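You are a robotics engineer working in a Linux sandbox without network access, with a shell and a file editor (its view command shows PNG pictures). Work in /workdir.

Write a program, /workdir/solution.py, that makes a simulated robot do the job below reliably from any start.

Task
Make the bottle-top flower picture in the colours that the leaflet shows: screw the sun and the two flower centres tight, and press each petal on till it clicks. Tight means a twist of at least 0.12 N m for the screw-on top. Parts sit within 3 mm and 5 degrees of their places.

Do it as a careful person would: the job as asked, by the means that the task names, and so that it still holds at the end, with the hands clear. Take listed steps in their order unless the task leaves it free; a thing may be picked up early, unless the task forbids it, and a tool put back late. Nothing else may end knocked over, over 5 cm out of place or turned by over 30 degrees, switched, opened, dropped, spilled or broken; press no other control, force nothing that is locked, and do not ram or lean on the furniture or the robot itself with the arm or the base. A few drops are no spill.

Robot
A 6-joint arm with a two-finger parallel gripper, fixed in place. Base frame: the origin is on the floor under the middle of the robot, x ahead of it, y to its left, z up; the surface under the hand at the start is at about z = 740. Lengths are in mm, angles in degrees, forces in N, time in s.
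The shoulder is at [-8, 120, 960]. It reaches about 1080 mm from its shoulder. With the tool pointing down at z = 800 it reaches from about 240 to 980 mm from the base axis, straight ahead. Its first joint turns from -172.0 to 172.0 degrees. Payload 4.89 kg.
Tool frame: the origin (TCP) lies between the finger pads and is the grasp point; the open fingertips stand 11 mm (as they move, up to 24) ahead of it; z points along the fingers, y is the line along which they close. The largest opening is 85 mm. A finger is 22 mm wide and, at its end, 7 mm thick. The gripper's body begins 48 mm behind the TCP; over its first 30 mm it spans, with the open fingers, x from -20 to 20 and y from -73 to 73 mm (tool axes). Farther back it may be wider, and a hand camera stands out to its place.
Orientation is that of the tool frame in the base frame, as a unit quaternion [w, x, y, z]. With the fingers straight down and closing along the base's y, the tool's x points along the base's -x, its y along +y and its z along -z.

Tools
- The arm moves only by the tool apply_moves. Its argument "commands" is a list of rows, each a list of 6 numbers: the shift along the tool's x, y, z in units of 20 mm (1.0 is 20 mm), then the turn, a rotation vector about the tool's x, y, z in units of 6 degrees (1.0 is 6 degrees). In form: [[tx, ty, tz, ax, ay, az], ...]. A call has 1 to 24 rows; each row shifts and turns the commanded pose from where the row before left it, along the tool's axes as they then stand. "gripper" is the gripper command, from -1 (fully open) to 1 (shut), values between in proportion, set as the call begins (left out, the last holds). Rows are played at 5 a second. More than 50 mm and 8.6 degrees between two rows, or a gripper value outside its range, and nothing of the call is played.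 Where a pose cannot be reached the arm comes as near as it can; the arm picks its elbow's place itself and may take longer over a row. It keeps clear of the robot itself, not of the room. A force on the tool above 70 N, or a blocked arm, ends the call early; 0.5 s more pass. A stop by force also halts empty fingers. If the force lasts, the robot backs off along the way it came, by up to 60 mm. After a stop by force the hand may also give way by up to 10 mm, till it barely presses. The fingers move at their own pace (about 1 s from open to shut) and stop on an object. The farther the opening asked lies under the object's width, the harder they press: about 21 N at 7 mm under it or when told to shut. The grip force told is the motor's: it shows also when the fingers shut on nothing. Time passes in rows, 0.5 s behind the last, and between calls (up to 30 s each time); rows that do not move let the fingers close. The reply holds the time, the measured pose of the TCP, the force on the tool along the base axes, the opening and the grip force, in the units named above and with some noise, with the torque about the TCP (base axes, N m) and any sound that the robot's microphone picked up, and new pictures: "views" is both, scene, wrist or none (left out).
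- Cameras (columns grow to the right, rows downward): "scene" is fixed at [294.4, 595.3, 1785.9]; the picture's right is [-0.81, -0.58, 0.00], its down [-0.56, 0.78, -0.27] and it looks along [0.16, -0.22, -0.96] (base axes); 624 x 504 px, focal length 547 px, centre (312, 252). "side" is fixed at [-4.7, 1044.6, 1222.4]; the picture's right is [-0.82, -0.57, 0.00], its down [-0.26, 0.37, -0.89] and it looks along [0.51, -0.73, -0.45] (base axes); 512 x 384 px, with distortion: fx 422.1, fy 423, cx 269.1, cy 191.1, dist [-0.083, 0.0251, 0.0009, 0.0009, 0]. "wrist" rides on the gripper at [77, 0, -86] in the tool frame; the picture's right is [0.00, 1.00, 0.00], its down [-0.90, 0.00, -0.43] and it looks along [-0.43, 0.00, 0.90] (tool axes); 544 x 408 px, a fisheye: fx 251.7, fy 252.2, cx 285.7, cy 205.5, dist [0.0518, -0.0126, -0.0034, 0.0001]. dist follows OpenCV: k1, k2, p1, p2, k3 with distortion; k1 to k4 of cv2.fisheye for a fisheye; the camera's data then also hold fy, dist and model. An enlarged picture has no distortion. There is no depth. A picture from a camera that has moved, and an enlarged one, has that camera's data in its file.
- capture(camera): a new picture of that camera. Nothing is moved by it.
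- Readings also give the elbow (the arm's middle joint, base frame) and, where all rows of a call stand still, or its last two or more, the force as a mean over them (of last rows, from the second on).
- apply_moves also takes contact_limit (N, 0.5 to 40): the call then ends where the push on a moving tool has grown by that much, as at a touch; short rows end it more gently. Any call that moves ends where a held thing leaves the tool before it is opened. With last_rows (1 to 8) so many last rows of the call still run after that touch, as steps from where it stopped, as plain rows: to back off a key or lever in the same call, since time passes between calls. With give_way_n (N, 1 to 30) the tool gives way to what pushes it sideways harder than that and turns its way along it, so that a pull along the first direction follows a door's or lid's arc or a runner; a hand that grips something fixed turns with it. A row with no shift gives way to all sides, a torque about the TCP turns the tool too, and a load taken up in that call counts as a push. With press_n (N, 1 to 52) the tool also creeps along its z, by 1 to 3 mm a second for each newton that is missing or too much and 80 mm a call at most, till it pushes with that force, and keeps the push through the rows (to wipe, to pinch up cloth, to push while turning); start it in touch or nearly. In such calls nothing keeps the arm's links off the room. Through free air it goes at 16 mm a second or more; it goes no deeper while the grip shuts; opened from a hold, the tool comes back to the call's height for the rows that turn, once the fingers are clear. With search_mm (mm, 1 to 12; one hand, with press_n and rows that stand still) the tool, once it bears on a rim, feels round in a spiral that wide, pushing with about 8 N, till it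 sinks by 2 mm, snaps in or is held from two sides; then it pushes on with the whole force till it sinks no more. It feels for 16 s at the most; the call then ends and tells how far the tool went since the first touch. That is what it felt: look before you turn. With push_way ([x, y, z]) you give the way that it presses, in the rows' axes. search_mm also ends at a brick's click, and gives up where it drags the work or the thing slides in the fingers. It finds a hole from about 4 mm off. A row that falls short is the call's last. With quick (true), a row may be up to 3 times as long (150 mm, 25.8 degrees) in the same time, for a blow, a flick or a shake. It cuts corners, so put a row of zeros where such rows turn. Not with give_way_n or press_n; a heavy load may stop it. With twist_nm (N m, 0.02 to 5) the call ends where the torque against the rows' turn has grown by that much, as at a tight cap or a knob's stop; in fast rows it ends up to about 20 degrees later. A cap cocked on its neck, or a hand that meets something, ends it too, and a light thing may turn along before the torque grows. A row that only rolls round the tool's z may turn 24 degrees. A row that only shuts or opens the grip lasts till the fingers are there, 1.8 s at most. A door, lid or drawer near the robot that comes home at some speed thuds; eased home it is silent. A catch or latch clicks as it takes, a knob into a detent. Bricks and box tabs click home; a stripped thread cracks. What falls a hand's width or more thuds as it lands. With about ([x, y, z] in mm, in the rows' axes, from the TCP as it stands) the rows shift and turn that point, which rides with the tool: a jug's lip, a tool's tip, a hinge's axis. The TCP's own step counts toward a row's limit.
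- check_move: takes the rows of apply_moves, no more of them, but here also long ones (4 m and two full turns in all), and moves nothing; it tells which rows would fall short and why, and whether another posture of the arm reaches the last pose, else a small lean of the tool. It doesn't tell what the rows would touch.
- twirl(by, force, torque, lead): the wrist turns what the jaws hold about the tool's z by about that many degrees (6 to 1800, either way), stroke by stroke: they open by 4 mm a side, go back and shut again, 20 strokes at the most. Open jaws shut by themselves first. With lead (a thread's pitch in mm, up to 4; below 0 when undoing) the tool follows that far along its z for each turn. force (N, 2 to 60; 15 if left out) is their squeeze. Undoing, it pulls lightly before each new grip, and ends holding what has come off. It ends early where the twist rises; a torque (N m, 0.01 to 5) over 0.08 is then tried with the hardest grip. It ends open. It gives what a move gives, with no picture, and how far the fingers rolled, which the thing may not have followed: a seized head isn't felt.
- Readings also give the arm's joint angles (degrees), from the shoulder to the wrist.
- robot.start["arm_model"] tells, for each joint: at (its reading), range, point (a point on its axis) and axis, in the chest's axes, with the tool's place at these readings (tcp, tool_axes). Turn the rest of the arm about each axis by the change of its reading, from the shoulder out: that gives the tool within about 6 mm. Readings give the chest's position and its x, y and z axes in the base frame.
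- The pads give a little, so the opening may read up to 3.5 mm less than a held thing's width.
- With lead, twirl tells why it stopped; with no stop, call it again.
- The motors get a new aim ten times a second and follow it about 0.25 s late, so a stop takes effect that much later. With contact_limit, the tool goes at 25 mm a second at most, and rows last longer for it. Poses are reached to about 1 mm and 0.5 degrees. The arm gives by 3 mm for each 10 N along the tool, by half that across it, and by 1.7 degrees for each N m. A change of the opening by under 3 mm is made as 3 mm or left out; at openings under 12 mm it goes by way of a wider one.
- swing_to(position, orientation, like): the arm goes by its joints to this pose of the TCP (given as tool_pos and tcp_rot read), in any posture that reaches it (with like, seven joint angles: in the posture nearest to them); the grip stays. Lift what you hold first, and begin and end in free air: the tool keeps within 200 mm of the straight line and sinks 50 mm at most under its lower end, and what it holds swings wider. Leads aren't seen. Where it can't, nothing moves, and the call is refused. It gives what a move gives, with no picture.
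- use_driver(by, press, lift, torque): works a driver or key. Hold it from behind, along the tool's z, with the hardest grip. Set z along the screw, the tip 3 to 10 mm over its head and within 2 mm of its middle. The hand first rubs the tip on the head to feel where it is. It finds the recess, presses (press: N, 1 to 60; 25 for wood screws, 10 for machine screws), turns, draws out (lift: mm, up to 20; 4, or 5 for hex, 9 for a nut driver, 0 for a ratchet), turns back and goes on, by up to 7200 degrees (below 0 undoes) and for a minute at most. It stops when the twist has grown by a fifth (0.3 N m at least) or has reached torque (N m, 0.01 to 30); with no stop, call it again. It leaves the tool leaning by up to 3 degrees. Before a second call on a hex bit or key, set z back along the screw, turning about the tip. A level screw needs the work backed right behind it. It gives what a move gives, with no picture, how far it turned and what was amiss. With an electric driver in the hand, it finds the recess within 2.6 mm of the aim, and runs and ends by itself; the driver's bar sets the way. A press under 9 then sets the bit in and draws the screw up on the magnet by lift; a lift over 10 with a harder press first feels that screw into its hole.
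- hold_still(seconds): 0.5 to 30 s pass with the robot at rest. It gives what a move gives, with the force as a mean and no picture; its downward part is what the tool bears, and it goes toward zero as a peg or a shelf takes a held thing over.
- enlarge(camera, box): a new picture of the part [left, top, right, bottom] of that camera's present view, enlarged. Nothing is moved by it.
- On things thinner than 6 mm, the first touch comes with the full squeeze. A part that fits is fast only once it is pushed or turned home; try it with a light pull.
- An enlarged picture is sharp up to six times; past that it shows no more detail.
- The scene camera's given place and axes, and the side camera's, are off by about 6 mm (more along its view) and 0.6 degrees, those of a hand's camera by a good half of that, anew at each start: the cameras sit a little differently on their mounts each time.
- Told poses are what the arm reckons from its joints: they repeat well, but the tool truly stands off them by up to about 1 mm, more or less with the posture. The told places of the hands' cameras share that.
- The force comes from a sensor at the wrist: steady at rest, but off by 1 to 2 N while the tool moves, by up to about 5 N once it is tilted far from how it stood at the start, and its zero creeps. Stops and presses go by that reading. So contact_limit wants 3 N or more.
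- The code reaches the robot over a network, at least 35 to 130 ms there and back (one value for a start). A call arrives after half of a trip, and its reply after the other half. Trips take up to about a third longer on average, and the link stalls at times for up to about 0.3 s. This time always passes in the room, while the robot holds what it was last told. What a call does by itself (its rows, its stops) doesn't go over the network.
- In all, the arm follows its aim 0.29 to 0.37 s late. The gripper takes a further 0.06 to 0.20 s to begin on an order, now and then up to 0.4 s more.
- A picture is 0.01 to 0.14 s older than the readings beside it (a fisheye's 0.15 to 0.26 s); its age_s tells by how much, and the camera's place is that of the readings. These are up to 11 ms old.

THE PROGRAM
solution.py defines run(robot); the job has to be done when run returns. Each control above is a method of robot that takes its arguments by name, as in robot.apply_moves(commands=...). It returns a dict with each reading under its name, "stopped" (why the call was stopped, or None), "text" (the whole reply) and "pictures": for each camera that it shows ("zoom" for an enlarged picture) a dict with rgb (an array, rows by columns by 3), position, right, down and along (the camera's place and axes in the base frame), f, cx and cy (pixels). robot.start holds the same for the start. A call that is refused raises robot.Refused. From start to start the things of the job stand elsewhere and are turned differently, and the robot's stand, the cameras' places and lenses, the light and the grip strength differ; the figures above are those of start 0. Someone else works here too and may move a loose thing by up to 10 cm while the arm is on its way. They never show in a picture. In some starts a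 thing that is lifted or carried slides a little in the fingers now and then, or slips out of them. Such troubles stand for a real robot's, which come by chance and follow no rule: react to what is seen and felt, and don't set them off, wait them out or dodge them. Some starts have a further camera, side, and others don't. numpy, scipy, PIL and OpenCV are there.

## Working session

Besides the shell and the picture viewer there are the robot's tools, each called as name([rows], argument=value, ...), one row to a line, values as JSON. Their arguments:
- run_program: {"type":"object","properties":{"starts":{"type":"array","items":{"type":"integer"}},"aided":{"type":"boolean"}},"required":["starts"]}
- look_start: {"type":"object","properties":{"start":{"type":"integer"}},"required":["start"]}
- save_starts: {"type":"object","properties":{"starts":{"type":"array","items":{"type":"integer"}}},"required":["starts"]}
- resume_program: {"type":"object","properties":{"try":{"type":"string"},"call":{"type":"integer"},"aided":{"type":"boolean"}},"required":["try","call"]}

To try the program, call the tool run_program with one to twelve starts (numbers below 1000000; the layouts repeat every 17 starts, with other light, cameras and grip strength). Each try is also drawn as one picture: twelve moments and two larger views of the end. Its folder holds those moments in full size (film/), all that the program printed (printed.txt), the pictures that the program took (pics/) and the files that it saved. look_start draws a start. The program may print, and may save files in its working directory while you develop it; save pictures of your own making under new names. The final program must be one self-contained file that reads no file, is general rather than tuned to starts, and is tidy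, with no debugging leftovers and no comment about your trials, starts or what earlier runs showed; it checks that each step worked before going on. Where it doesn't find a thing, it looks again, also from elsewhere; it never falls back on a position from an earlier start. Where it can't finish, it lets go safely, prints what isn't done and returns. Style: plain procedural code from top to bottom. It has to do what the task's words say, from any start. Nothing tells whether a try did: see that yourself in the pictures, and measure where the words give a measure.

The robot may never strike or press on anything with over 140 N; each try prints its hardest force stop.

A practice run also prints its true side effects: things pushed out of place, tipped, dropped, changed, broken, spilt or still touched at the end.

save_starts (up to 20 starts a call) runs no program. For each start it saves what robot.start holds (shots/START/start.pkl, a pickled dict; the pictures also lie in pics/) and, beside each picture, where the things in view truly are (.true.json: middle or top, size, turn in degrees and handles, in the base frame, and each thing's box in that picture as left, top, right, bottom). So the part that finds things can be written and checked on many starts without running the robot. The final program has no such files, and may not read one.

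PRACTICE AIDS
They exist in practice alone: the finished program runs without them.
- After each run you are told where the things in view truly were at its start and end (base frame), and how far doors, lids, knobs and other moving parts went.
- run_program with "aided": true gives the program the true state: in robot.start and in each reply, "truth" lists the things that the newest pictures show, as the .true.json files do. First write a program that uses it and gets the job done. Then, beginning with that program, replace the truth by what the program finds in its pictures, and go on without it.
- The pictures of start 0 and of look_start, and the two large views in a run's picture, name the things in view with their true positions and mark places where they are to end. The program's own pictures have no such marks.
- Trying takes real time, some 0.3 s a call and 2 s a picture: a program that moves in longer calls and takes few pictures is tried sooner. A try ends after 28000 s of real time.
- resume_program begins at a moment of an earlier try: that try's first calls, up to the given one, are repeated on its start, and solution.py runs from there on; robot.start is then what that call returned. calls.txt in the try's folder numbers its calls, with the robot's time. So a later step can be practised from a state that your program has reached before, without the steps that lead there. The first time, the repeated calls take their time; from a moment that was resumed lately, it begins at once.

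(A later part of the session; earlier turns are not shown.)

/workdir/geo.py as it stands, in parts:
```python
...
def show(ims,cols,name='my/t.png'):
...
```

run_program(starts=[0,1,2,3,4,5,6,7,8], aided=true)

```text
start 0: the program ran to its end; ended at 66 s after 47 calls; force stops 0; side effects: none; picture: runs/009_start0/film.png
truly, at the start (base frame, mm): screw-on top middle [426.0, 464.0, 747.0], turned -129.0 degrees; screw-on top middle [679.0, 110.0, 747.0], turned -82.0 degrees; screw-on top middle [601.0, -73.0, 747.0], turned -69.0 degrees; press-on top middle [706.0, 591.0, 746.0], turned -96.0 degrees; press-on top middle [533.0, 126.0, 746.0], turned 108.0 degrees; press-on top middle [654.0, 637.0, 746.0], turned -175.0 degrees; press-on top middle [393.0, 550.0, 746.0], turned -69.0 degrees; press-on top middle [625.0, 78.0, 746.0], turned -167.0 degrees; press-on top middle [759.0, 636.0, 746.0], turned 19.0 degrees; press-on top middle [407.0, 184.0, 746.0], turned 14.0 degrees; press-on top middle [475.0, 63.0, 746.0], turned -1.0 degrees; press-on top middle [329.0, 681.0, 746.0], turned -138.0 degrees; press-on top middle [405.0, 661.0, 746.0], turned 83.0 degrees; picture board middle [598.0, 350.0, 757.0], turned -90.0 degrees
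truly, at the end (base frame, mm): screw-on top middle [426.0, 464.0, 747.0], turned -129.0 degrees; screw-on top middle [679.0, 109.0, 747.0], turned -81.0 degrees; screw-on top middle [601.0, -74.0, 747.0], turned -68.0 degrees; press-on top middle [706.0, 591.0, 746.0], turned -96.0 degrees; press-on top middle [533.0, 126.0, 746.0], turned 108.0 degrees; press-on top middle [654.0, 637.0, 746.0], turned -175.0 degrees; press-on top middle [393.0, 550.0, 746.0], turned -69.0 degrees; press-on top middle [625.0, 78.0, 746.0], turned -167.0 degrees; press-on top middle [759.0, 636.0, 746.0], turned 19.0 degrees; press-on top middle [407.0, 184.0, 746.0], turned 14.0 degrees; press-on top middle [475.0, 63.0, 746.0], turned -1.0 degrees; press-on top middle [329.0, 681.0, 746.0], turned -138.0 degrees; press-on top middle [405.0, 661.0, 746.0], turned 83.0 degrees; picture board middle [598.0, 350.0, 757.0], turned -90.0 degrees

start 1: the program ran to its end; ended at 42 s after 31 calls; force stops 0; side effects: none; picture: runs/009_start1/film.png
truly, at the start (base frame, mm): screw-on top middle [638.0, 517.0, 747.0], turned -101.0 degrees; screw-on top middle [503.0, 93.0, 747.0], turned -1.0 degrees; screw-on top middle [848.0, 52.0, 747.0], turned 93.0 degrees; press-on top middle [540.0, 188.0, 746.0], turned 87.0 degrees; press-on top middle [633.0, -79.0, 746.0], turned -165.0 degrees; press-on top middle [749.0, 509.0, 746.0], turned 72.0 degrees; press-on top middle [714.0, 572.0, 746.0], turned -118.0 degrees; press-on top middle [792.0, -42.0, 746.0], turned -120.0 degrees; press-on top middle [484.0, 442.0, 746.0], turned -161.0 degrees; press-on top middle [476.0, -54.0, 746.0], turned -140.0 degrees; press-on top middle [907.0, -43.0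, 746.0], turned 34.0 degrees; press-on top middle [521.0, 322.0, 746.0], turned 115.0 degrees; press-on top middle [807.0, 462.0, 746.0], turned -60.0 degrees; picture board middle [698.0, 250.0, 757.0], turned -90.0 degrees
truly, at the end (base frame, mm): screw-on top middle [638.0, 517.0, 747.0], turned -101.0 degrees; screw-on top middle [504.0, 93.0, 747.0], turned -1.0 degrees; screw-on top middle [848.0, 52.0, 747.0], turned 93.0 degrees; press-on top middle [540.0, 188.0, 746.0], turned 87.0 degrees; press-on top middle [633.0, -79.0, 746.0], turned -165.0 degrees; press-on top middle [749.0, 509.0, 746.0], turned 72.0 degrees; press-on top middle [714.0, 572.0, 746.0], turned -118.0 degrees; press-on top middle [792.0, -42.0, 746.0], turned -120.0 degrees; press-on top middle [484.0, 442.0, 746.0], turned -161.0 degrees; press-on top middle [476.0, -54.0, 746.0], turned -140.0 degrees; press-on top middle [907.0, -43.0, 746.0], turned 34.0 degrees; press-on top middle [521.0, 322.0, 746.0], turned 115.0 degrees; press-on top middle [807.0, 462.0, 746.0], turned -60.0 degrees; picture board middle [698.0, 250.0, 757.0], turned -90.0 degrees

start 2: the program ran to its end; ended at 65 s after 47 calls; force stops 0; side effects: none; picture: runs/009_start2/film.png
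truly, at the start (base frame, mm): screw-on top middle [708.0, 638.0, 747.0], turned 1.0 degrees; screw-on top middle [493.0, 313.0, 747.0], turned 139.0 degrees; screw-on top middle [512.0, -12.0, 747.0], turned 96.0 degrees; press-on top middle [471.0, 601.0, 746.0], turned -103.0 degrees; press-on top middle [776.0, -45.0, 746.0], turned 178.0 degrees; press-on top middle [780.0, 667.0, 746.0], turned -144.0 degrees; press-on top middle [524.0, 399.0, 746.0], turned -149.0 degrees; press-on top middle [737.0, 51.0, 746.0], turned -131.0 degrees; press-on top middle [808.0, 599.0, 746.0], turned -161.0 degrees; press-on top middle [900.0, 40.0, 746.0], turned 5.0 degrees; press-on top middle [596.0, 37.0, 746.0], turned -50.0 degrees; press-on top middle [632.0, 614.0, 746.0], turned -65.0 degrees; press-on top middle [539.0, 453.0, 746.0], turned -103.0 degrees; picture board middle [698.0, 350.0, 757.0], turned -90.0 degrees
truly, at the end (base frame, mm): screw-on top middle [708.0, 638.0, 747.0], turned 1.0 degrees; screw-on top middle [451.0, 360.0, 747.0], turned 144.0 degrees; screw-on top middle [512.0, -11.0, 747.0], turned 97.0 degrees; press-on top middle [471.0, 601.0, 746.0], turned -103.0 degrees; press-on top middle [776.0, -45.0, 746.0], turned 178.0 degrees; press-on top middle [780.0, 667.0, 746.0], turned -144.0 degrees; press-on top middle [524.0, 399.0, 746.0], turned -149.0 degrees; press-on top middle [737.0, 51.0, 746.0], turned -131.0 degrees; press-on top middle [808.0, 599.0, 746.0], turned -161.0 degrees; press-on top middle [900.0, 40.0, 746.0], turned 5.0 degrees; press-on top middle [596.0, 37.0, 746.0], turned -50.0 degrees; press-on top middle [632.0, 614.0, 746.0], turned -65.0 degrees; press-on top middle [539.0, 453.0, 746.0],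 turned -103.0 degrees; picture board middle [698.0, 350.0, 757.0], turned -90.0 degrees

start 3: the program ran to its end; ended at 23 s after 15 calls; force stops 0; side effects: none; picture: runs/009_start3/film.png
truly, at the start (base frame, mm): screw-on top middle [438.0, 347.0, 747.0], turned -91.0 degrees; screw-on top middle [742.0, 93.0, 747.0], turned -179.0 degrees; screw-on top middle [864.0, 42.0, 747.0], turned 147.0 degrees; press-on top middle [662.0, 714.0, 746.0], turned 149.0 degrees; press-on top middle [693.0, -3.0, 746.0], turned -58.0 degrees; press-on top middle [588.0, 717.0, 746.0], turned 35.0 degrees; press-on top middle [419.0, 509.0, 746.0], turned -94.0 degrees; press-on top middle [390.0, 208.0, 746.0], turned -131.0 degrees; press-on top middle [384.0, 385.0, 746.0], turned -78.0 degrees; press-on top middle [580.0, 110.0, 746.0], turned 50.0 degrees; press-on top middle [547.0, 49.0, 746.0], turned -100.0 degrees; press-on top middle [583.0, 578.0, 746.0], turned -157.0 degrees; press-on top middle [455.0, 632.0, 746.0], turned -125.0 degrees; picture board middle [598.0, 350.0, 757.0], turned -90.0 degrees
truly, at the end (base frame, mm): screw-on top middle [438.0, 347.0, 747.0], turned -91.0 degrees; screw-on top middle [742.0, 93.0, 747.0], turned -179.0 degrees; screw-on top middle [864.0, 42.0, 747.0], turned 147.0 degrees; press-on top middle [662.0, 714.0, 746.0], turned 149.0 degrees; press-on top middle [693.0, -3.0, 746.0], turned -58.0 degrees; press-on top middle [588.0, 717.0, 746.0], turned 35.0 degrees; press-on top middle [419.0, 509.0, 746.0], turned -94.0 degrees; press-on top middle [390.0, 208.0, 746.0], turned -131.0 degrees; press-on top middle [384.0, 385.0, 746.0], turned -78.0 degrees; press-on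 top middle [580.0, 110.0, 746.0], turned 50.0 degrees; press-on top middle [547.0, 49.0, 746.0], turned -100.0 degrees; press-on top middle [583.0, 578.0, 746.0], turned -157.0 degrees; press-on top middle [455.0, 632.0, 746.0], turned -125.0 degrees; picture board middle [598.0, 350.0, 757.0], turned -90.0 degrees; flower picture leaflet middle [852.0, 344.0, 873.0], turned -91.0 degrees; spindle gear middle [528.0, 760.0, 769.0], turned -90.0 degrees

start 4: the program ran to its end; ended at 45 s after 31 calls; force stops 0; side effects: none; picture: runs/009_start4/film.png
truly, at the start (base frame, mm): screw-on top middle [488.0, 637.0, 747.0], turned -21.0 degrees; screw-on top middle [875.0, 52.0, 747.0], turned 96.0 degrees; screw-on top middle [683.0, 97.0, 747.0], turned 9.0 degrees; press-on top middle [428.0, 437.0, 746.0], turned 112.0 degrees; press-on top middle [585.0, 21.0, 746.0], turned 91.0 degrees; press-on top middle [728.0, 608.0, 746.0], turned -176.0 degrees; press-on top middle [496.0, 570.0, 746.0], turned 49.0 degrees; press-on top middle [605.0, 81.0, 746.0], turned -20.0 degrees; press-on top middle [570.0, 578.0, 746.0], turned 166.0 degrees; press-on top middle [698.0, -68.0, 746.0], turned 13.0 degrees; press-on top middle [721.0, 14.0, 746.0], turned 121.0 degrees; press-on top middle [600.0, 641.0, 746.0], turned 32.0 degrees; press-on top middle [888.0, 609.0, 746.0], turned -22.0 degrees
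truly, at the end (base frame, mm): screw-on top middle [488.0, 637.0, 747.0], turned -21.0 degrees; screw-on top middle [875.0, 52.0, 747.0], turned 96.0 degrees; screw-on top middle [683.0, 97.0, 747.0], turned 10.0 degrees; press-on top middle [428.0, 437.0, 746.0], turned 112.0 degrees; press-on top middle [585.0, 21.0, 746.0], turned 91.0 degrees; press-on top middle [728.0, 608.0, 746.0], turned -176.0 degrees; press-on top middle [496.0, 570.0, 746.0], turned 49.0 degrees; press-on top middle [605.0, 81.0, 746.0], turned -20.0 degrees; press-on top middle [570.0, 578.0, 746.0], turned 166.0 degrees; press-on top middle [698.0, -68.0, 746.0], turned 13.0 degrees; press-on top middle [721.0, 14.0, 746.0], turned 121.0 degrees; press-on top middle [600.0, 641.0, 746.0], turned 32.0 degrees; press-on top middle [888.0, 609.0, 746.0], turned -22.0 degrees; picture board middle [648.0, 350.0, 757.0], turned -90.0 degrees; flower picture leaflet middle [909.0, 352.0, 873.0], turned -86.0 degrees

start 5: the program ran to its end; ended at 43 s after 31 calls; force stops 0; side effects: none; picture: runs/009_start5/film.png
truly, at the start (base frame, mm): screw-on top middle [719.0, 567.0, 747.0], turned -135.0 degrees; screw-on top middle [536.0, 85.0, 747.0], turned -38.0 degrees; screw-on top middle [894.0, 23.0, 747.0], turned -70.0 degrees; press-on top middle [484.0, 299.0, 746.0], turned 64.0 degrees; press-on top middle [730.0, -9.0, 746.0], turned 130.0 degrees; press-on top middle [431.0, 297.0, 746.0], turned -94.0 degrees; press-on top middle [473.0, 358.0, 746.0], turned -17.0 degrees; press-on top middle [667.0, 15.0, 746.0], turned 117.0 degrees; press-on top middle [612.0, 538.0, 746.0], turned 27.0 degrees; press-on top middle [691.0, 88.0, 746.0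], turned 7.0 degrees; press-on top middle [475.0, 87.0, 746.0], turned -104.0 degrees; press-on top middle [390.0, 460.0, 746.0], turned 21.0 degrees; press-on top middle [534.0, 603.0, 746.0], turned 68.0 degrees
truly, at the end (base frame, mm): screw-on top middle [719.0, 567.0, 747.0], turned -135.0 degrees; screw-on top middle [536.0, 84.0, 747.0], turned -43.0 degrees; screw-on top middle [894.0, 23.0, 747.0], turned -70.0 degrees; press-on top middle [484.0, 299.0, 746.0], turned 64.0 degrees; press-on top middle [730.0, -9.0, 746.0], turned 130.0 degrees; press-on top middle [431.0, 297.0, 746.0], turned -94.0 degrees; press-on top middle [473.0, 358.0, 746.0], turned -17.0 degrees; press-on top middle [667.0, 15.0, 746.0], turned 117.0 degrees; press-on top middle [612.0, 538.0, 746.0], turned 27.0 degrees; press-on top middle [691.0, 88.0, 746.0], turned 7.0 degrees; press-on top middle [475.0, 87.0, 746.0], turned -104.0 degrees; press-on top middle [390.0, 460.0, 746.0], turned 21.0 degrees; press-on top middle [534.0, 603.0, 746.0], turned 68.0 degrees; picture board middle [648.0, 300.0, 757.0], turned -90.0 degrees; flower picture leaflet middle [917.0, 300.0, 873.0], turned -90.0 degrees

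start 6: the program ran to its end; ended at 42 s after 31 calls; force stops 0; side effects: none; picture: runs/009_start6/film.png
truly, at the start (base frame, mm): screw-on top middle [644.0, 594.0, 747.0], turned -170.0 degrees; screw-on top middle [716.0, -12.0, 747.0], turned 7.0 degrees; screw-on top middle [414.0, 157.0, 747.0], turned 2.0 degrees; press-on top middle [793.0, 513.0, 746.0], turned -39.0 degrees; press-on top middle [740.0, -64.0, 746.0], turned -113.0 degrees; press-on top middle [500.0, 586.0, 746.0], turned 147.0 degrees; press-on top middle [532.0, 506.0, 746.0], turned -49.0 degrees; press-on top middle [563.0, -21.0, 746.0], turned 46.0 degrees; press-on top middle [428.0, 421.0, 746.0], turned 2.0 degrees; press-on top middle [646.0, -43.0, 746.0], turned -162.0 degrees; press-on top middle [452.0, -106.0, 746.0], turned -45.0 degrees; press-on top middle [322.0, 520.0, 746.0], turned 50.0 degrees; press-on top middle [375.0, 273.0, 746.0], turned -96.0 degrees; picture board middle [598.0, 250.0, 757.0], turned -90.0 degrees; flower picture leaflet middle [850.0, 248.0, 873.0], turned -91.0 degrees
truly, at the end (base frame, mm): screw-on top middle [644.0, 594.0, 747.0], turned -170.0 degrees; screw-on top middle [716.0, -12.0, 747.0], turned 7.0 degrees; screw-on top middle [414.0, 158.0, 747.0], turned 2.0 degrees; press-on top middle [793.0, 513.0, 746.0], turned -39.0 degrees; press-on top middle [740.0, -64.0, 746.0], turned -113.0 degrees; press-on top middle [500.0, 586.0, 746.0], turned 147.0 degrees; press-on top middle [532.0, 506.0, 746.0], turned -49.0 degrees; press-on top middle [563.0, -21.0, 746.0], turned 46.0 degrees; press-on top middle [428.0, 421.0, 746.0], turned 2.0 degrees; press-on top middle [646.0, -43.0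, 746.0], turned -162.0 degrees; press-on top middle [452.0, -106.0, 746.0], turned -45.0 degrees; press-on top middle [322.0, 520.0, 746.0], turned 50.0 degrees; press-on top middle [375.0, 273.0, 746.0], turned -96.0 degrees; picture board middle [598.0, 250.0, 757.0], turned -90.0 degrees; flower picture leaflet middle [850.0, 248.0, 873.0], turned -91.0 degrees

start 7: the program ran to its end; ended at 42 s after 31 calls; force stops 0; side effects: none; picture: runs/009_start7/film.png
truly, at the start (base frame, mm): screw-on top middle [755.0, 508.0, 747.0], turned 109.0 degrees; screw-on top middle [306.0, 179.0, 747.0], turned 30.0 degrees; screw-on top middle [754.0, -78.0, 747.0], turned -122.0 degrees; press-on top middle [560.0, 616.0, 746.0], turned -170.0 degrees; press-on top middle [568.0, 66.0, 746.0], turned -133.0 degrees; press-on top middle [612.0, 700.0, 746.0], turned -7.0 degrees; press-on top middle [678.0, 535.0, 746.0], turned -95.0 degrees; press-on top middle [623.0, -10.0, 746.0], turned 172.0 degrees; press-on top middle [790.0, 656.0, 746.0], turned -83.0 degrees; press-on top middle [639.0, 80.0, 746.0], turned -155.0 degrees; press-on top middle [515.0, -105.0, 746.0], turned -159.0 degrees; press-on top middle [480.0, 527.0, 746.0], turned -17.0 degrees; press-on top middle [625.0, 539.0, 746.0], turned 155.0 degrees; picture board middle [598.0, 300.0, 757.0], turned -90.0 degrees
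truly, at the end (base frame, mm): screw-on top middle [755.0, 508.0, 747.0], turned 109.0 degrees; screw-on top middle [306.0, 180.0, 747.0], turned 26.0 degrees; screw-on top middle [754.0, -78.0, 747.0], turned -122.0 degrees; press-on top middle [560.0, 616.0, 746.0], turned -170.0 degrees; press-on top middle [568.0, 66.0, 746.0], turned -133.0 degrees; press-on top middle [612.0, 700.0, 746.0], turned -7.0 degrees; press-on top middle [678.0, 535.0, 746.0], turned -95.0 degrees; press-on top middle [623.0, -10.0, 746.0], turned 172.0 degrees; press-on top middle [790.0, 656.0, 746.0], turned -83.0 degrees; press-on top middle [639.0, 80.0, 746.0], turned -155.0 degrees; press-on top middle [515.0, -105.0, 746.0], turned -159.0 degrees; press-on top middle [480.0, 527.0, 746.0], turned -17.0 degrees; press-on top middle [625.0, 539.0, 746.0], turned 155.0 degrees; picture board middle [598.0, 300.0, 757.0], turned -90.0 degrees

start 8: the program ran to its end; ended at 63 s after 47 calls; force stops 0; side effects: none; picture: runs/009_start8/film.png
truly, at the start (base frame, mm): screw-on top middle [599.0, 709.0, 747.0], turned 0.0 degrees; screw-on top middle [444.0, 133.0, 747.0], turned -162.0 degrees; screw-on top middle [671.0, 120.0, 747.0], turned 100.0 degrees; press-on top middle [512.0, 712.0, 746.0], turned -114.0 degrees; press-on top middle [399.0, 318.0, 746.0], turned 99.0 degrees; press-on top middle [809.0, 708.0, 746.0], turned -61.0 degrees; press-on top middle [426.0, 591.0, 746.0], turned 20.0 degrees; press-on top middle [698.0, 184.0, 746.0], turned -11.0 degrees; press-on top middle [369.0, 591.0, 746.0], turned -175.0 degrees; press-on top middle [509.0, 179.0, 746.0], turned 78.0 degrees; press-on top middle [607.0, 92.0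, 746.0], turned -119.0 degrees; press-on top middle [426.0, 399.0, 746.0], turned -165.0 degrees; press-on top middle [434.0, 511.0, 746.0], turned 94.0 degrees; picture board middle [598.0, 400.0, 757.0], turned -90.0 degrees
truly, at the end (base frame, mm): screw-on top middle [599.0, 709.0, 747.0], turned 0.0 degrees; screw-on top middle [444.0, 133.0, 747.0], turned -164.0 degrees; screw-on top middle [671.0, 119.0, 747.0], turned 100.0 degrees; press-on top middle [512.0, 712.0, 746.0], turned -114.0 degrees; press-on top middle [399.0, 318.0, 746.0], turned 99.0 degrees; press-on top middle [809.0, 708.0, 746.0], turned -61.0 degrees; press-on top middle [426.0, 591.0, 746.0], turned 20.0 degrees; press-on top middle [698.0, 184.0, 746.0], turned -11.0 degrees; press-on top middle [369.0, 591.0, 746.0], turned -175.0 degrees; press-on top middle [509.0, 179.0, 746.0], turned 78.0 degrees; press-on top middle [607.0, 92.0, 746.0], turned -119.0 degrees; press-on top middle [426.0, 399.0, 746.0], turned -165.0 degrees; press-on top middle [434.0, 511.0, 746.0], turned 94.0 degrees; flower picture leaflet middle [877.0, 349.0, 873.0], turned -91.0 degrees; picture board middle [598.0, 400.0, 757.0], turned -90.0 degrees
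```

run_program(starts=[9,10,11,12,13,14,15,16], aided=true)

```text
start 9: the program ran to its end; ended at 67 s after 47 calls; force stops 0; side effects: none; picture: runs/010_start9/film.png
truly, at the start (base frame, mm): screw-on top middle [650.0, 527.0, 747.0], turned 3.0 degrees; screw-on top middle [509.0, -69.0, 747.0], turned 57.0 degrees; screw-on top middle [414.0, -80.0, 747.0], turned 55.0 degrees; press-on top middle [794.0, 462.0, 746.0], turned 101.0 degrees; press-on top middle [529.0, -5.0, 746.0], turned 73.0 degrees; press-on top middle [356.0, 513.0, 746.0], turned -50.0 degrees; press-on top middle [475.0, 496.0, 746.0], turned 125.0 degrees; press-on top middle [576.0, -73.0, 746.0], turned 122.0 degrees; press-on top middle [444.0, 212.0, 746.0], turned -11.0 degrees; press-on top middle [726.0, -67.0, 746.0], turned 42.0 degrees; press-on top middle [809.0, -51.0, 746.0], turned 18.0 degrees; press-on top middle [448.0, 423.0, 746.0], turned 118.0 degrees; press-on top middle [546.0, 545.0, 746.0], turned -111.0 degrees
truly, at the end (base frame, mm): screw-on top middle [650.0, 527.0, 747.0], turned 3.0 degrees; screw-on top middle [509.0, -68.0, 747.0], turned 57.0 degrees; screw-on top middle [414.0, -79.0, 747.0], turned 55.0 degrees; press-on top middle [794.0, 462.0, 746.0], turned 101.0 degrees; press-on top middle [529.0, -5.0, 746.0], turned 73.0 degrees; press-on top middle [356.0, 513.0, 746.0], turned -50.0 degrees; press-on top middle [475.0, 496.0, 746.0], turned 125.0 degrees; press-on top middle [576.0, -73.0, 746.0], turned 122.0 degrees; press-on top middle [444.0, 212.0, 746.0], turned -11.0 degrees; press-on top middle [726.0, -67.0, 746.0], turned 42.0 degrees; press-on top middle [809.0, -51.0, 746.0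], turned 18.0 degrees; press-on top middle [448.0, 423.0, 746.0], turned 118.0 degrees; press-on top middle [546.0, 545.0, 746.0], turned -111.0 degrees; picture board middle [598.0, 250.0, 757.0], turned -90.0 degrees

start 10: the program ran to its end; ended at 68 s after 47 calls; force stops 0; side effects: none; picture: runs/010_start10/film.png
truly, at the start (base frame, mm): screw-on top middle [655.0, 580.0, 747.0], turned -88.0 degrees; screw-on top middle [543.0, -115.0, 747.0], turned -48.0 degrees; screw-on top middle [456.0, -18.0, 747.0], turned 89.0 degrees; press-on top middle [591.0, 556.0, 746.0], turned -102.0 degrees; press-on top middle [745.0, 62.0, 746.0], turned -7.0 degrees; press-on top middle [743.0, 569.0, 746.0], turned -121.0 degrees; press-on top middle [741.0, 322.0, 746.0], turned -100.0 degrees; press-on top middle [656.0, -76.0, 746.0], turned 2.0 degrees; press-on top middle [673.0, 657.0, 746.0], turned 65.0 degrees; press-on top middle [607.0, -25.0, 746.0], turned 169.0 degrees; press-on top middle [499.0, 71.0, 746.0], turned -83.0 degrees; press-on top middle [524.0, 517.0, 746.0], turned 113.0 degrees; press-on top middle [454.0, 533.0, 746.0], turned 76.0 degrees; spindle gear middle [528.0, 710.0, 769.0], turned -90.0 degrees
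truly, at the end (base frame, mm): screw-on top middle [655.0, 580.0, 747.0], turned -88.0 degrees; screw-on top middle [543.0, -115.0, 747.0], turned -46.0 degrees; screw-on top middle [456.0, -18.0, 747.0], turned 88.0 degrees; press-on top middle [591.0, 556.0, 746.0], turned -102.0 degrees; press-on top middle [745.0, 62.0, 746.0], turned -7.0 degrees; press-on top middle [743.0, 569.0, 746.0], turned -121.0 degrees; press-on top middle [741.0, 322.0, 746.0], turned -100.0 degrees; press-on top middle [656.0, -76.0, 746.0], turned 2.0 degrees; press-on top middle [673.0, 657.0, 746.0], turned 65.0 degrees; press-on top middle [607.0, -25.0, 746.0], turned 169.0 degrees; press-on top middle [499.0, 71.0, 746.0], turned -83.0 degrees; press-on top middle [524.0, 517.0, 746.0], turned 113.0 degrees; press-on top middle [454.0, 533.0, 746.0], turned 76.0 degrees; picture board middle [598.0, 300.0, 757.0], turned -90.0 degrees

start 11: the program ran to its end; ended at 42 s after 31 calls; force stops 0; side effects: none; picture: runs/010_start11/film.png
truly, at the start (base frame, mm): screw-on top middle [884.0, 71.0, 747.0], turned -68.0 degrees; screw-on top middle [641.0, -431.0, 747.0], turned 26.0 degrees; screw-on top middle [823.0, -475.0, 747.0], turned 66.0 degrees; press-on top middle [935.0, 128.0, 746.0], turned 63.0 degrees; press-on top middle [595.0, -522.0, 746.0], turned 50.0 degrees; press-on top middle [466.0, -207.0, 746.0], turned -43.0 degrees; press-on top middle [527.0, 55.0, 746.0], turned 76.0 degrees; press-on top middle [694.0, -502.0, 746.0], turned -69.0 degrees; press-on top middle [721.0, 192.0, 746.0], turned -43.0 degrees; press-on top middle [708.0, -593.0, 746.0], turned -108.0 degrees; press-on top middle [515.0, -319.0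, 746.0], turned 35.0 degrees; press-on top middle [724.0, 80.0, 746.0], turned -139.0 degrees; press-on top middle [616.0, 14.0, 746.0], turned 122.0 degrees; picture board middle [698.0, -200.0, 757.0], turned -90.0 degrees
truly, at the end (base frame, mm): screw-on top middle [884.0, 71.0, 747.0], turned -68.0 degrees; screw-on top middle [641.0, -432.0, 747.0], turned 23.0 degrees; screw-on top middle [823.0, -475.0, 747.0], turned 66.0 degrees; press-on top middle [935.0, 128.0, 746.0], turned 63.0 degrees; press-on top middle [595.0, -522.0, 746.0], turned 50.0 degrees; press-on top middle [466.0, -207.0, 746.0], turned -43.0 degrees; press-on top middle [527.0, 55.0, 746.0], turned 76.0 degrees; press-on top middle [694.0, -502.0, 746.0], turned -69.0 degrees; press-on top middle [721.0, 192.0, 746.0], turned -43.0 degrees; press-on top middle [708.0, -593.0, 746.0], turned -108.0 degrees; press-on top middle [515.0, -319.0, 746.0], turned 35.0 degrees; press-on top middle [724.0, 80.0, 746.0], turned -139.0 degrees; press-on top middle [616.0, 14.0, 746.0], turned 122.0 degrees; picture board middle [698.0, -200.0, 757.0], turned -90.0 degrees; flower picture leaflet middle [973.0, -215.0, 873.0], turned -93.0 degrees

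start 12: the program ran to its end; ended at 43 s after 31 calls; force stops 0; side effects: none; picture: runs/010_start12/film.png
truly, at the start (base frame, mm): screw-on top middle [444.0, 393.0, 747.0], turned 23.0 degrees; screw-on top middle [728.0, 105.0, 747.0], turned -84.0 degrees; screw-on top middle [664.0, 120.0, 747.0], turned 161.0 degrees; press-on top middle [758.0, 625.0, 746.0], turned -150.0 degrees; press-on top middle [437.0, 293.0, 746.0], turned -65.0 degrees; press-on top middle [645.0, 650.0, 746.0], turned -100.0 degrees; press-on top middle [600.0, 598.0, 746.0], turned 11.0 degrees; press-on top middle [803.0, 68.0, 746.0], turned 177.0 degrees; press-on top middle [444.0, 582.0, 746.0], turned 67.0 degrees; press-on top middle [346.0, 226.0, 746.0], turned -104.0 degrees; press-on top middle [565.0, -16.0, 746.0], turned -97.0 degrees; press-on top middle [725.0, 694.0, 746.0], turned -72.0 degrees; press-on top middle [603.0, 740.0, 746.0], turned 124.0 degrees; picture board middle [598.0, 350.0, 757.0], turned -90.0 degrees
truly, at the end (base frame, mm): screw-on top middle [444.0, 393.0, 747.0], turned 23.0 degrees; screw-on top middle [728.0, 105.0, 747.0], turned -84.0 degrees; screw-on top middle [699.0, 43.0, 747.0], turned 165.0 degrees; press-on top middle [758.0, 625.0, 746.0], turned -150.0 degrees; press-on top middle [437.0, 293.0, 746.0], turned -65.0 degrees; press-on top middle [645.0, 650.0, 746.0], turned -100.0 degrees; press-on top middle [600.0, 598.0, 746.0], turned 11.0 degrees; press-on top middle [803.0, 68.0, 746.0], turned 177.0 degrees; press-on top middle [444.0, 582.0, 746.0], turned 67.0 degrees; press-on top middle [346.0, 226.0, 746.0], turned -104.0 degrees; press-on top middle [565.0, -16.0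, 746.0], turned -97.0 degrees; press-on top middle [725.0, 694.0, 746.0], turned -72.0 degrees; press-on top middle [603.0, 740.0, 746.0], turned 124.0 degrees; picture board middle [598.0, 350.0, 757.0], turned -90.0 degrees; flower picture leaflet middle [847.0, 350.0, 873.0], turned -91.0 degrees

start 13: the program ran to its end; ended at 66 s after 47 calls; force stops 0; side effects: none; picture: runs/010_start13/film.png
truly, at the start (base frame, mm): screw-on top middle [676.0, -306.0, 747.0], turned -56.0 degrees; screw-on top middle [207.0, -621.0, 747.0], turned 10.0 degrees; screw-on top middle [274.0, -583.0, 747.0], turned -87.0 degrees; press-on top middle [861.0, -347.0, 746.0], turned -18.0 degrees; press-on top middle [150.0, -526.0, 746.0], turned 81.0 degrees; press-on top middle [489.0, -271.0, 746.0], turned 73.0 degrees; press-on top middle [536.0, -170.0, 746.0], turned 71.0 degrees; press-on top middle [262.0, -847.0, 746.0], turned -38.0 degrees; press-on top middle [640.0, -114.0, 746.0], turned -2.0 degrees; press-on top middle [345.0, -763.0, 746.0], turned -73.0 degrees; press-on top middle [286.0, -468.0, 746.0], turned 22.0 degrees; press-on top middle [345.0, -380.0, 746.0], turned 59.0 degrees; press-on top middle [630.0, -217.0, 746.0], turned -105.0 degrees; spindle gear middle [734.0, -154.0, 769.0], turned -135.0 degrees; double gear middle [837.0, -129.0, 755.0], turned -135.0 degrees
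truly, at the end (base frame, mm): screw-on top middle [676.0, -306.0, 747.0], turned -56.0 degrees; screw-on top middle [207.0, -621.0, 747.0], turned 10.0 degrees; screw-on top middle [274.0, -583.0, 747.0], turned -88.0 degrees; press-on top middle [861.0, -347.0, 746.0], turned -18.0 degrees; press-on top middle [150.0, -526.0, 746.0], turned 81.0 degrees; press-on top middle [489.0, -271.0, 746.0], turned 73.0 degrees; press-on top middle [536.0, -170.0, 746.0], turned 71.0 degrees; press-on top middle [262.0, -847.0, 746.0], turned -38.0 degrees; press-on top middle [640.0, -114.0, 746.0], turned -2.0 degrees; press-on top middle [345.0, -763.0, 746.0], turned -73.0 degrees; press-on top middle [286.0, -468.0, 746.0], turned 22.0 degrees; press-on top middle [345.0, -380.0, 746.0], turned 59.0 degrees; press-on top middle [630.0, -217.0, 746.0], turned -105.0 degrees; picture board middle [494.0, -494.0, 757.0], turned -135.0 degrees; flower picture leaflet middle [693.0, -649.0, 873.0], turned -138.0 degrees

start 14: the program ran to its end; ended at 63 s after 47 calls; force stops 0; side effects: none; picture: runs/010_start14/film.png
truly, at the start (base frame, mm): screw-on top middle [787.0, 582.0, 747.0], turned -141.0 degrees; screw-on top middle [581.0, -21.0, 747.0], turned 43.0 degrees; screw-on top middle [625.0, 107.0, 747.0], turned 9.0 degrees; press-on top middle [657.0, 619.0, 746.0], turned -67.0 degrees; press-on top middle [474.0, 219.0, 746.0], turned 162.0 degrees; press-on top middle [733.0, 657.0, 746.0], turned 125.0 degrees; press-on top middle [730.0, 586.0, 746.0], turned 131.0 degrees; press-on top middle [696.0, 25.0, 746.0], turned 10.0 degrees; press-on top middle [577.0, 621.0, 746.0], turned -57.0 degrees; press-on top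 middle [504.0, 111.0, 746.0], turned -154.0 degrees; press-on top middle [372.0, 129.0, 746.0], turned -153.0 degrees; press-on top middle [630.0, 678.0, 746.0], turned 2.0 degrees; press-on top middle [429.0, 438.0, 746.0], turned 162.0 degrees; picture board middle [648.0, 350.0, 757.0], turned -90.0 degrees
truly, at the end (base frame, mm): screw-on top middle [787.0, 582.0, 747.0], turned -141.0 degrees; screw-on top middle [581.0, -21.0, 747.0], turned 44.0 degrees; screw-on top middle [625.0, 107.0, 747.0], turned 9.0 degrees; press-on top middle [657.0, 619.0, 746.0], turned -67.0 degrees; press-on top middle [474.0, 219.0, 746.0], turned 162.0 degrees; press-on top middle [733.0, 657.0, 746.0], turned 125.0 degrees; press-on top middle [730.0, 586.0, 746.0], turned 131.0 degrees; press-on top middle [696.0, 25.0, 746.0], turned 10.0 degrees; press-on top middle [577.0, 621.0, 746.0], turned -57.0 degrees; press-on top middle [504.0, 111.0, 746.0], turned -154.0 degrees; press-on top middle [372.0, 129.0, 746.0], turned -153.0 degrees; press-on top middle [630.0, 678.0, 746.0], turned 2.0 degrees; press-on top middle [429.0, 438.0, 746.0], turned 162.0 degrees; picture board middle [648.0, 350.0, 757.0], turned -90.0 degrees; flower picture leaflet middle [931.0, 376.0, 873.0], turned -90.0 degrees

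start 15: the program ran to its end; ended at 43 s after 31 calls; force stops 0; side effects: none; picture: runs/010_start15/film.png
truly, at the start (base frame, mm): screw-on top middle [842.0, 637.0, 747.0], turned 132.0 degrees; screw-on top middle [554.0, 68.0, 747.0], turned 103.0 degrees; screw-on top middle [704.0, 43.0, 747.0], turned 174.0 degrees; press-on top middle [437.0, 614.0, 746.0], turned 130.0 degrees; press-on top middle [629.0, 62.0, 746.0], turned 12.0 degrees; press-on top middle [389.0, 404.0, 746.0], turned -143.0 degrees; press-on top middle [416.0, 549.0, 746.0], turned 46.0 degrees; press-on top middle [530.0, -2.0, 746.0], turned -31.0 degrees; press-on top middle [575.0, 581.0, 746.0], turned -78.0 degrees; press-on top middle [411.0, 184.0, 746.0], turned -109.0 degrees; press-on top middle [425.0, 274.0, 746.0], turned 40.0 degrees; press-on top middle [663.0, 582.0, 746.0], turned 160.0 degrees; press-on top middle [509.0, 562.0, 746.0], turned 31.0 degrees; picture board middle [598.0, 350.0, 757.0], turned -90.0 degrees; flower picture leaflet middle [832.0, 351.0, 873.0], turned -91.0 degrees
truly, at the end (base frame, mm): screw-on top middle [842.0, 637.0, 747.0], turned 132.0 degrees; screw-on top middle [554.0, 67.0, 747.0], turned 102.0 degrees; screw-on top middle [704.0, 43.0, 747.0], turned 174.0 degrees; press-on top middle [437.0, 614.0, 746.0], turned 130.0 degrees; press-on top middle [629.0, 62.0, 746.0], turned 12.0 degrees; press-on top middle [389.0, 404.0, 746.0], turned -143.0 degrees; press-on top middle [416.0, 549.0, 746.0], turned 46.0 degrees; press-on top middle [530.0, -2.0, 746.0], turned -31.0 degrees; press-on top middle [575.0, 581.0, 746.0], turned -78.0 degrees; press-on top middle [411.0, 184.0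, 746.0], turned -109.0 degrees; press-on top middle [425.0, 274.0, 746.0], turned 40.0 degrees; press-on top middle [663.0, 582.0, 746.0], turned 160.0 degrees; press-on top middle [509.0, 562.0, 746.0], turned 31.0 degrees; picture board middle [598.0, 350.0, 757.0], turned -90.0 degrees; flower picture leaflet middle [832.0, 351.0, 873.0], turned -91.0 degrees

start 16: the program ran to its end; ended at 42 s after 31 calls; force stops 0; side effects: none; picture: runs/010_start16/film.png
truly, at the start (base frame, mm): screw-on top middle [765.0, 336.0, 747.0], turned 125.0 degrees; screw-on top middle [672.0, -295.0, 747.0], turned 141.0 degrees; screw-on top middle [992.0, -288.0, 747.0], turned 52.0 degrees; press-on top middle [906.0, 266.0, 746.0], turned 19.0 degrees; press-on top middle [984.0, -395.0, 746.0], turned -67.0 degrees; press-on top middle [437.0, 53.0, 746.0], turned -123.0 degrees; press-on top middle [584.0, 139.0, 746.0], turned 57.0 degrees; press-on top middle [570.0, -319.0, 746.0], turned -177.0 degrees; press-on top middle [857.0, 178.0, 746.0], turned -170.0 degrees; press-on top middle [833.0, -311.0, 746.0], turned 22.0 degrees; press-on top middle [846.0, -409.0, 746.0], turned -34.0 degrees; press-on top middle [665.0, 189.0, 746.0], turned -17.0 degrees; press-on top middle [754.0, 175.0, 746.0], turned -123.0 degrees; picture board middle [748.0, -50.0, 757.0], turned -90.0 degrees
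truly, at the end (base frame, mm): screw-on top middle [765.0, 336.0, 747.0], turned 125.0 degrees; screw-on top middle [672.0, -294.0, 747.0], turned 141.0 degrees; screw-on top middle [992.0, -288.0, 747.0], turned 52.0 degrees; press-on top middle [906.0, 266.0, 746.0], turned 19.0 degrees; press-on top middle [984.0, -395.0, 746.0], turned -67.0 degrees; press-on top middle [437.0, 53.0, 746.0], turned -123.0 degrees; press-on top middle [584.0, 139.0, 746.0], turned 57.0 degrees; press-on top middle [570.0, -319.0, 746.0], turned -177.0 degrees; press-on top middle [857.0, 178.0, 746.0], turned -170.0 degrees; press-on top middle [833.0, -311.0, 746.0], turned 22.0 degrees; press-on top middle [846.0, -409.0, 746.0], turned -34.0 degrees; press-on top middle [665.0, 189.0, 746.0], turned -17.0 degrees; press-on top middle [754.0, 175.0, 746.0], turned -123.0 degrees; picture board middle [748.0, -50.0, 757.0], turned -90.0 degrees; flower picture leaflet middle [1010.0, -15.0, 873.0], turned -93.0 degrees
```

```bash
cd /workdir; cat > dat.py <<'EOF'
import pickle,glob,numpy as np
def load(i): return pickle.load(open(glob.glob(f'runs/0[01][09]_start{i}/data.pkl')[0],'rb'))
def start(i): return pickle.load(open(f'shots/{i}/start.pkl','rb'))
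EOF
cat > t1.py <<'EOF'
from geo import *
from dat import *
ims=[]
for i in range(17):
    D=load(i); s=start(i)
    L=[t for t in D['truth'] if 'leaflet' in t['name']]; b=[t for t in D['truth'] if 'board' in t['name']][0]
    ax=np.array(s['arm_model']['point'][0][:2])
    far=[(t['centre'][:2],round(np.linalg.norm(t['centre'][:2]-ax))) for t in D['caps'] if np.linalg.norm(t['centre'][:2]-ax)>900]
    print(i,ax,b['centre'][:2],[(l['centre'],l['yaw']) for l in L],far,set(t['name'] for t in D['truth'])-{'screw-on top','press-on top','picture board','flower picture leaflet'})
    ims.append(cv2.resize(D['leaf']['pics']['zoom']['rgb'],(330,330),interpolation=cv2.INTER_AREA))
show(ims,6)
EOF
python3 t1.py
```

```text
0 [60.  0.] [598.0, 350.0] [([849.0, 368.0, 873.0], -87.0)] [([759.0, 636.0], 945)] {'spindle gear'}
1 [60.  0.] [698.0, 250.0] [([971.0, 309.0, 873.0], -92.0)] [] {'spindle gear'}
2 [60.  0.] [698.0, 350.0] [([979.0, 345.0, 873.0], -91.0)] [([708.0, 638.0], 909), ([780.0, 667.0], 981), ([808.0, 599.0], 958)] {'spindle gear'}
3 [60.  0.] [598.0, 350.0] [([852.0, 344.0, 873.0], -91.0)] [([662.0, 714.0], 934)] {'spindle gear'}
4 [60.  0.] [648.0, 350.0] [([909.0, 352.0, 873.0], -86.0)] [([728.0, 608.0], 903), ([888.0, 609.0], 1028)] {'spindle gear'}
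5 [60.  0.] [648.0, 300.0] [([917.0, 300.0, 873.0], -90.0)] [] {'spindle gear'}
6 [60.  0.] [598.0, 250.0] [([850.0, 248.0, 873.0], -91.0)] [] {'spindle gear'}
7 [60.  0.] [598.0, 300.0] [([850.0, 246.0, 873.0], -98.0)] [([790.0, 656.0], 981)] {'spindle gear'}
8 [60.  0.] [598.0, 400.0] [([877.0, 349.0, 873.0], -91.0)] [([809.0, 708.0], 1031)] {'spindle gear'}
9 [60.  0.] [598.0, 250.0] [([828.0, 215.0, 873.0], -88.0)] [] {'spindle gear'}
10 [60.  0.] [598.0, 300.0] [([873.0, 317.0, 873.0], -92.0)] [] {'spindle gear'}
11 [60.  0.] [698.0, -200.0] [([973.0, -215.0, 873.0], -93.0)] [] {'spindle gear'}
12 [60.  0.] [598.0, 350.0] [([847.0, 350.0, 873.0], -91.0)] [([758.0, 625.0], 937), ([725.0, 694.0], 961), ([603.0, 740.0], 918)] {'spindle gear'}
13 [60.  0.] [494.0, -494.0] [([693.0, -649.0, 873.0], -138.0)] [] {'double gear', 'spindle gear'}
14 [60.  0.] [648.0, 350.0] [([931.0, 376.0, 873.0], -90.0)] [([787.0, 582.0], 931), ([733.0, 657.0], 941)] {'spindle gear'}
15 [60.  0.] [598.0, 350.0] [([832.0, 351.0, 873.0], -91.0)] [([842.0, 637.0], 1009)] {'spindle gear'}
16 [60.  0.] [748.0, -50.0] [([1010.0, -15.0, 873.0], -93.0)] [([992.0, -288.0], 975), ([984.0, -395.0], 1005)] {'spindle gear'}
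```

View /workdir/my/t.png

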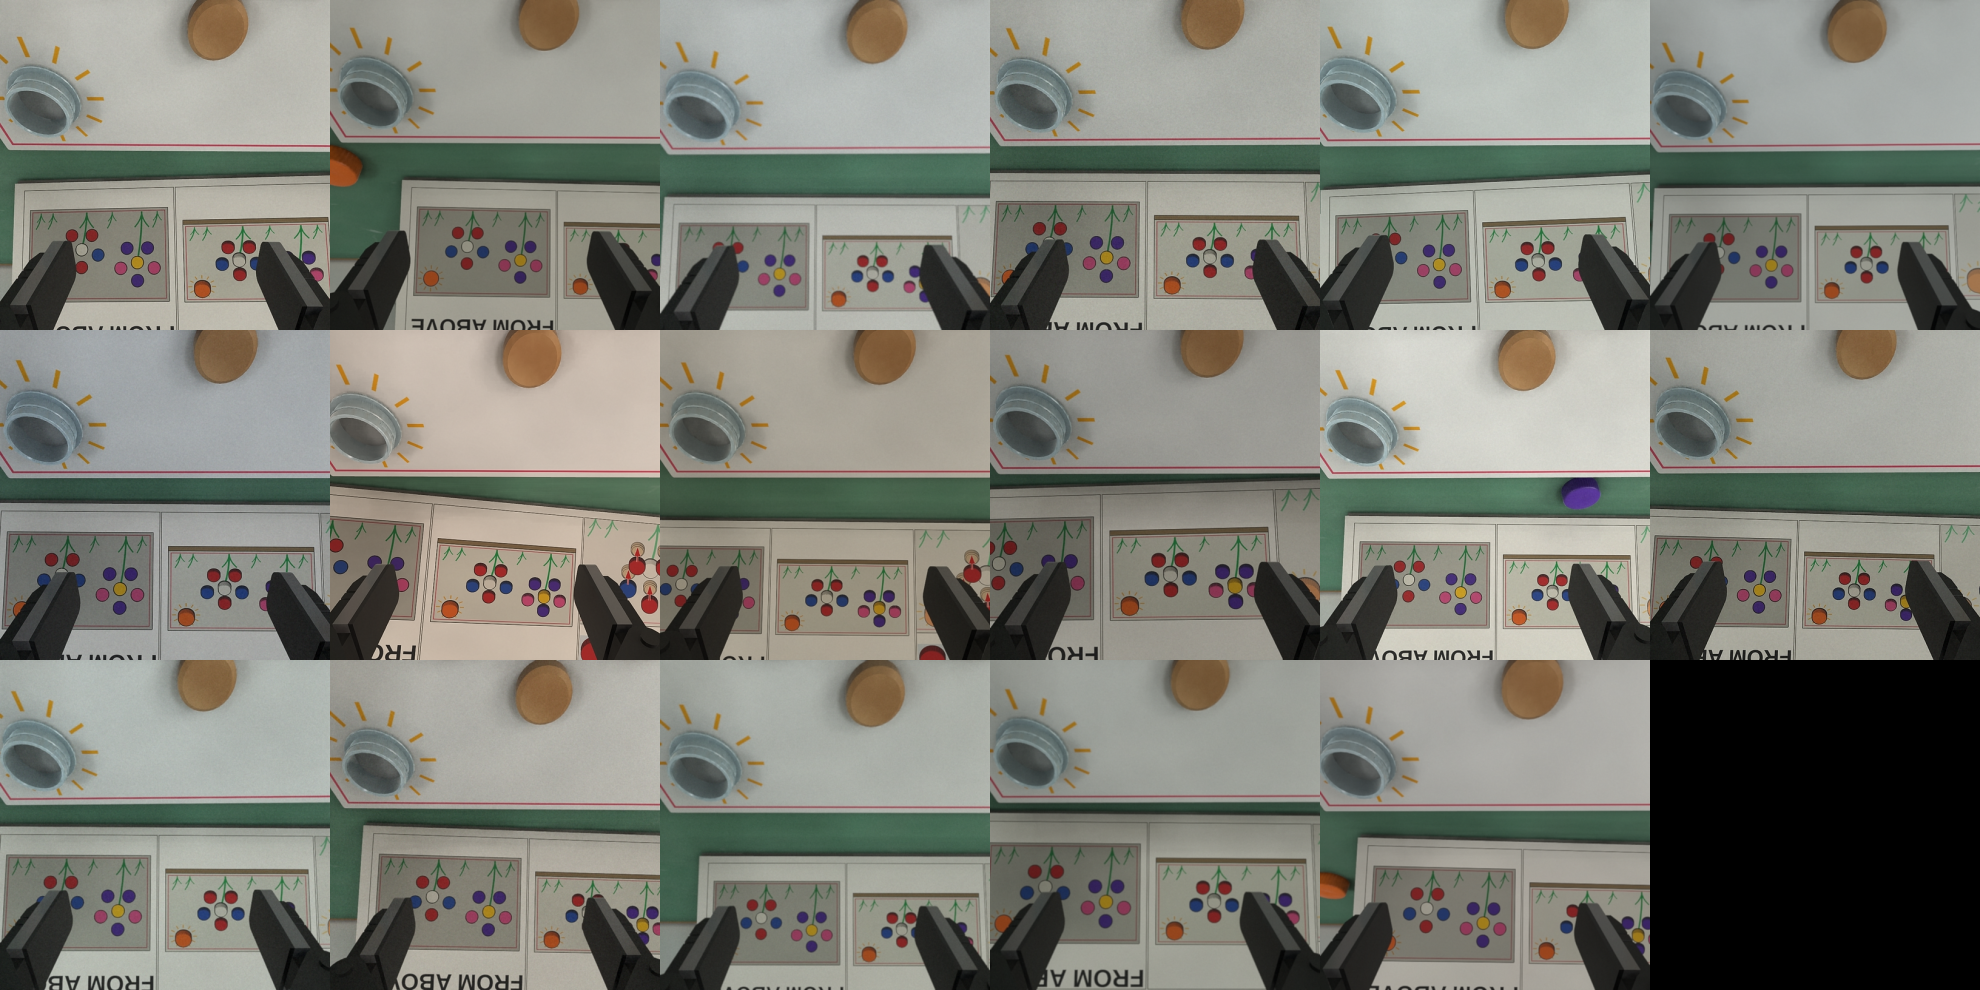

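```bash
cd /workdir; cat > t1.py <<'EOF'
from geo import *
from dat import *
ims=[]
for n in ('over1','held1','hover1','hover2'):
  for i in (0,2,7,8,9,12) if n!='hover2' else (0,2,6,8,9,12):
    D=load(i)
    if n not in D: n2=n[:-1]+'2'
    else: n2=n
    ims.append(cv2.resize(D[n2]['pics']['zoom']['rgb'],(330,330),interpolation=cv2.INTER_AREA))
show(ims,6)
EOF
python3 t1.py
```

```text
(no output)
```

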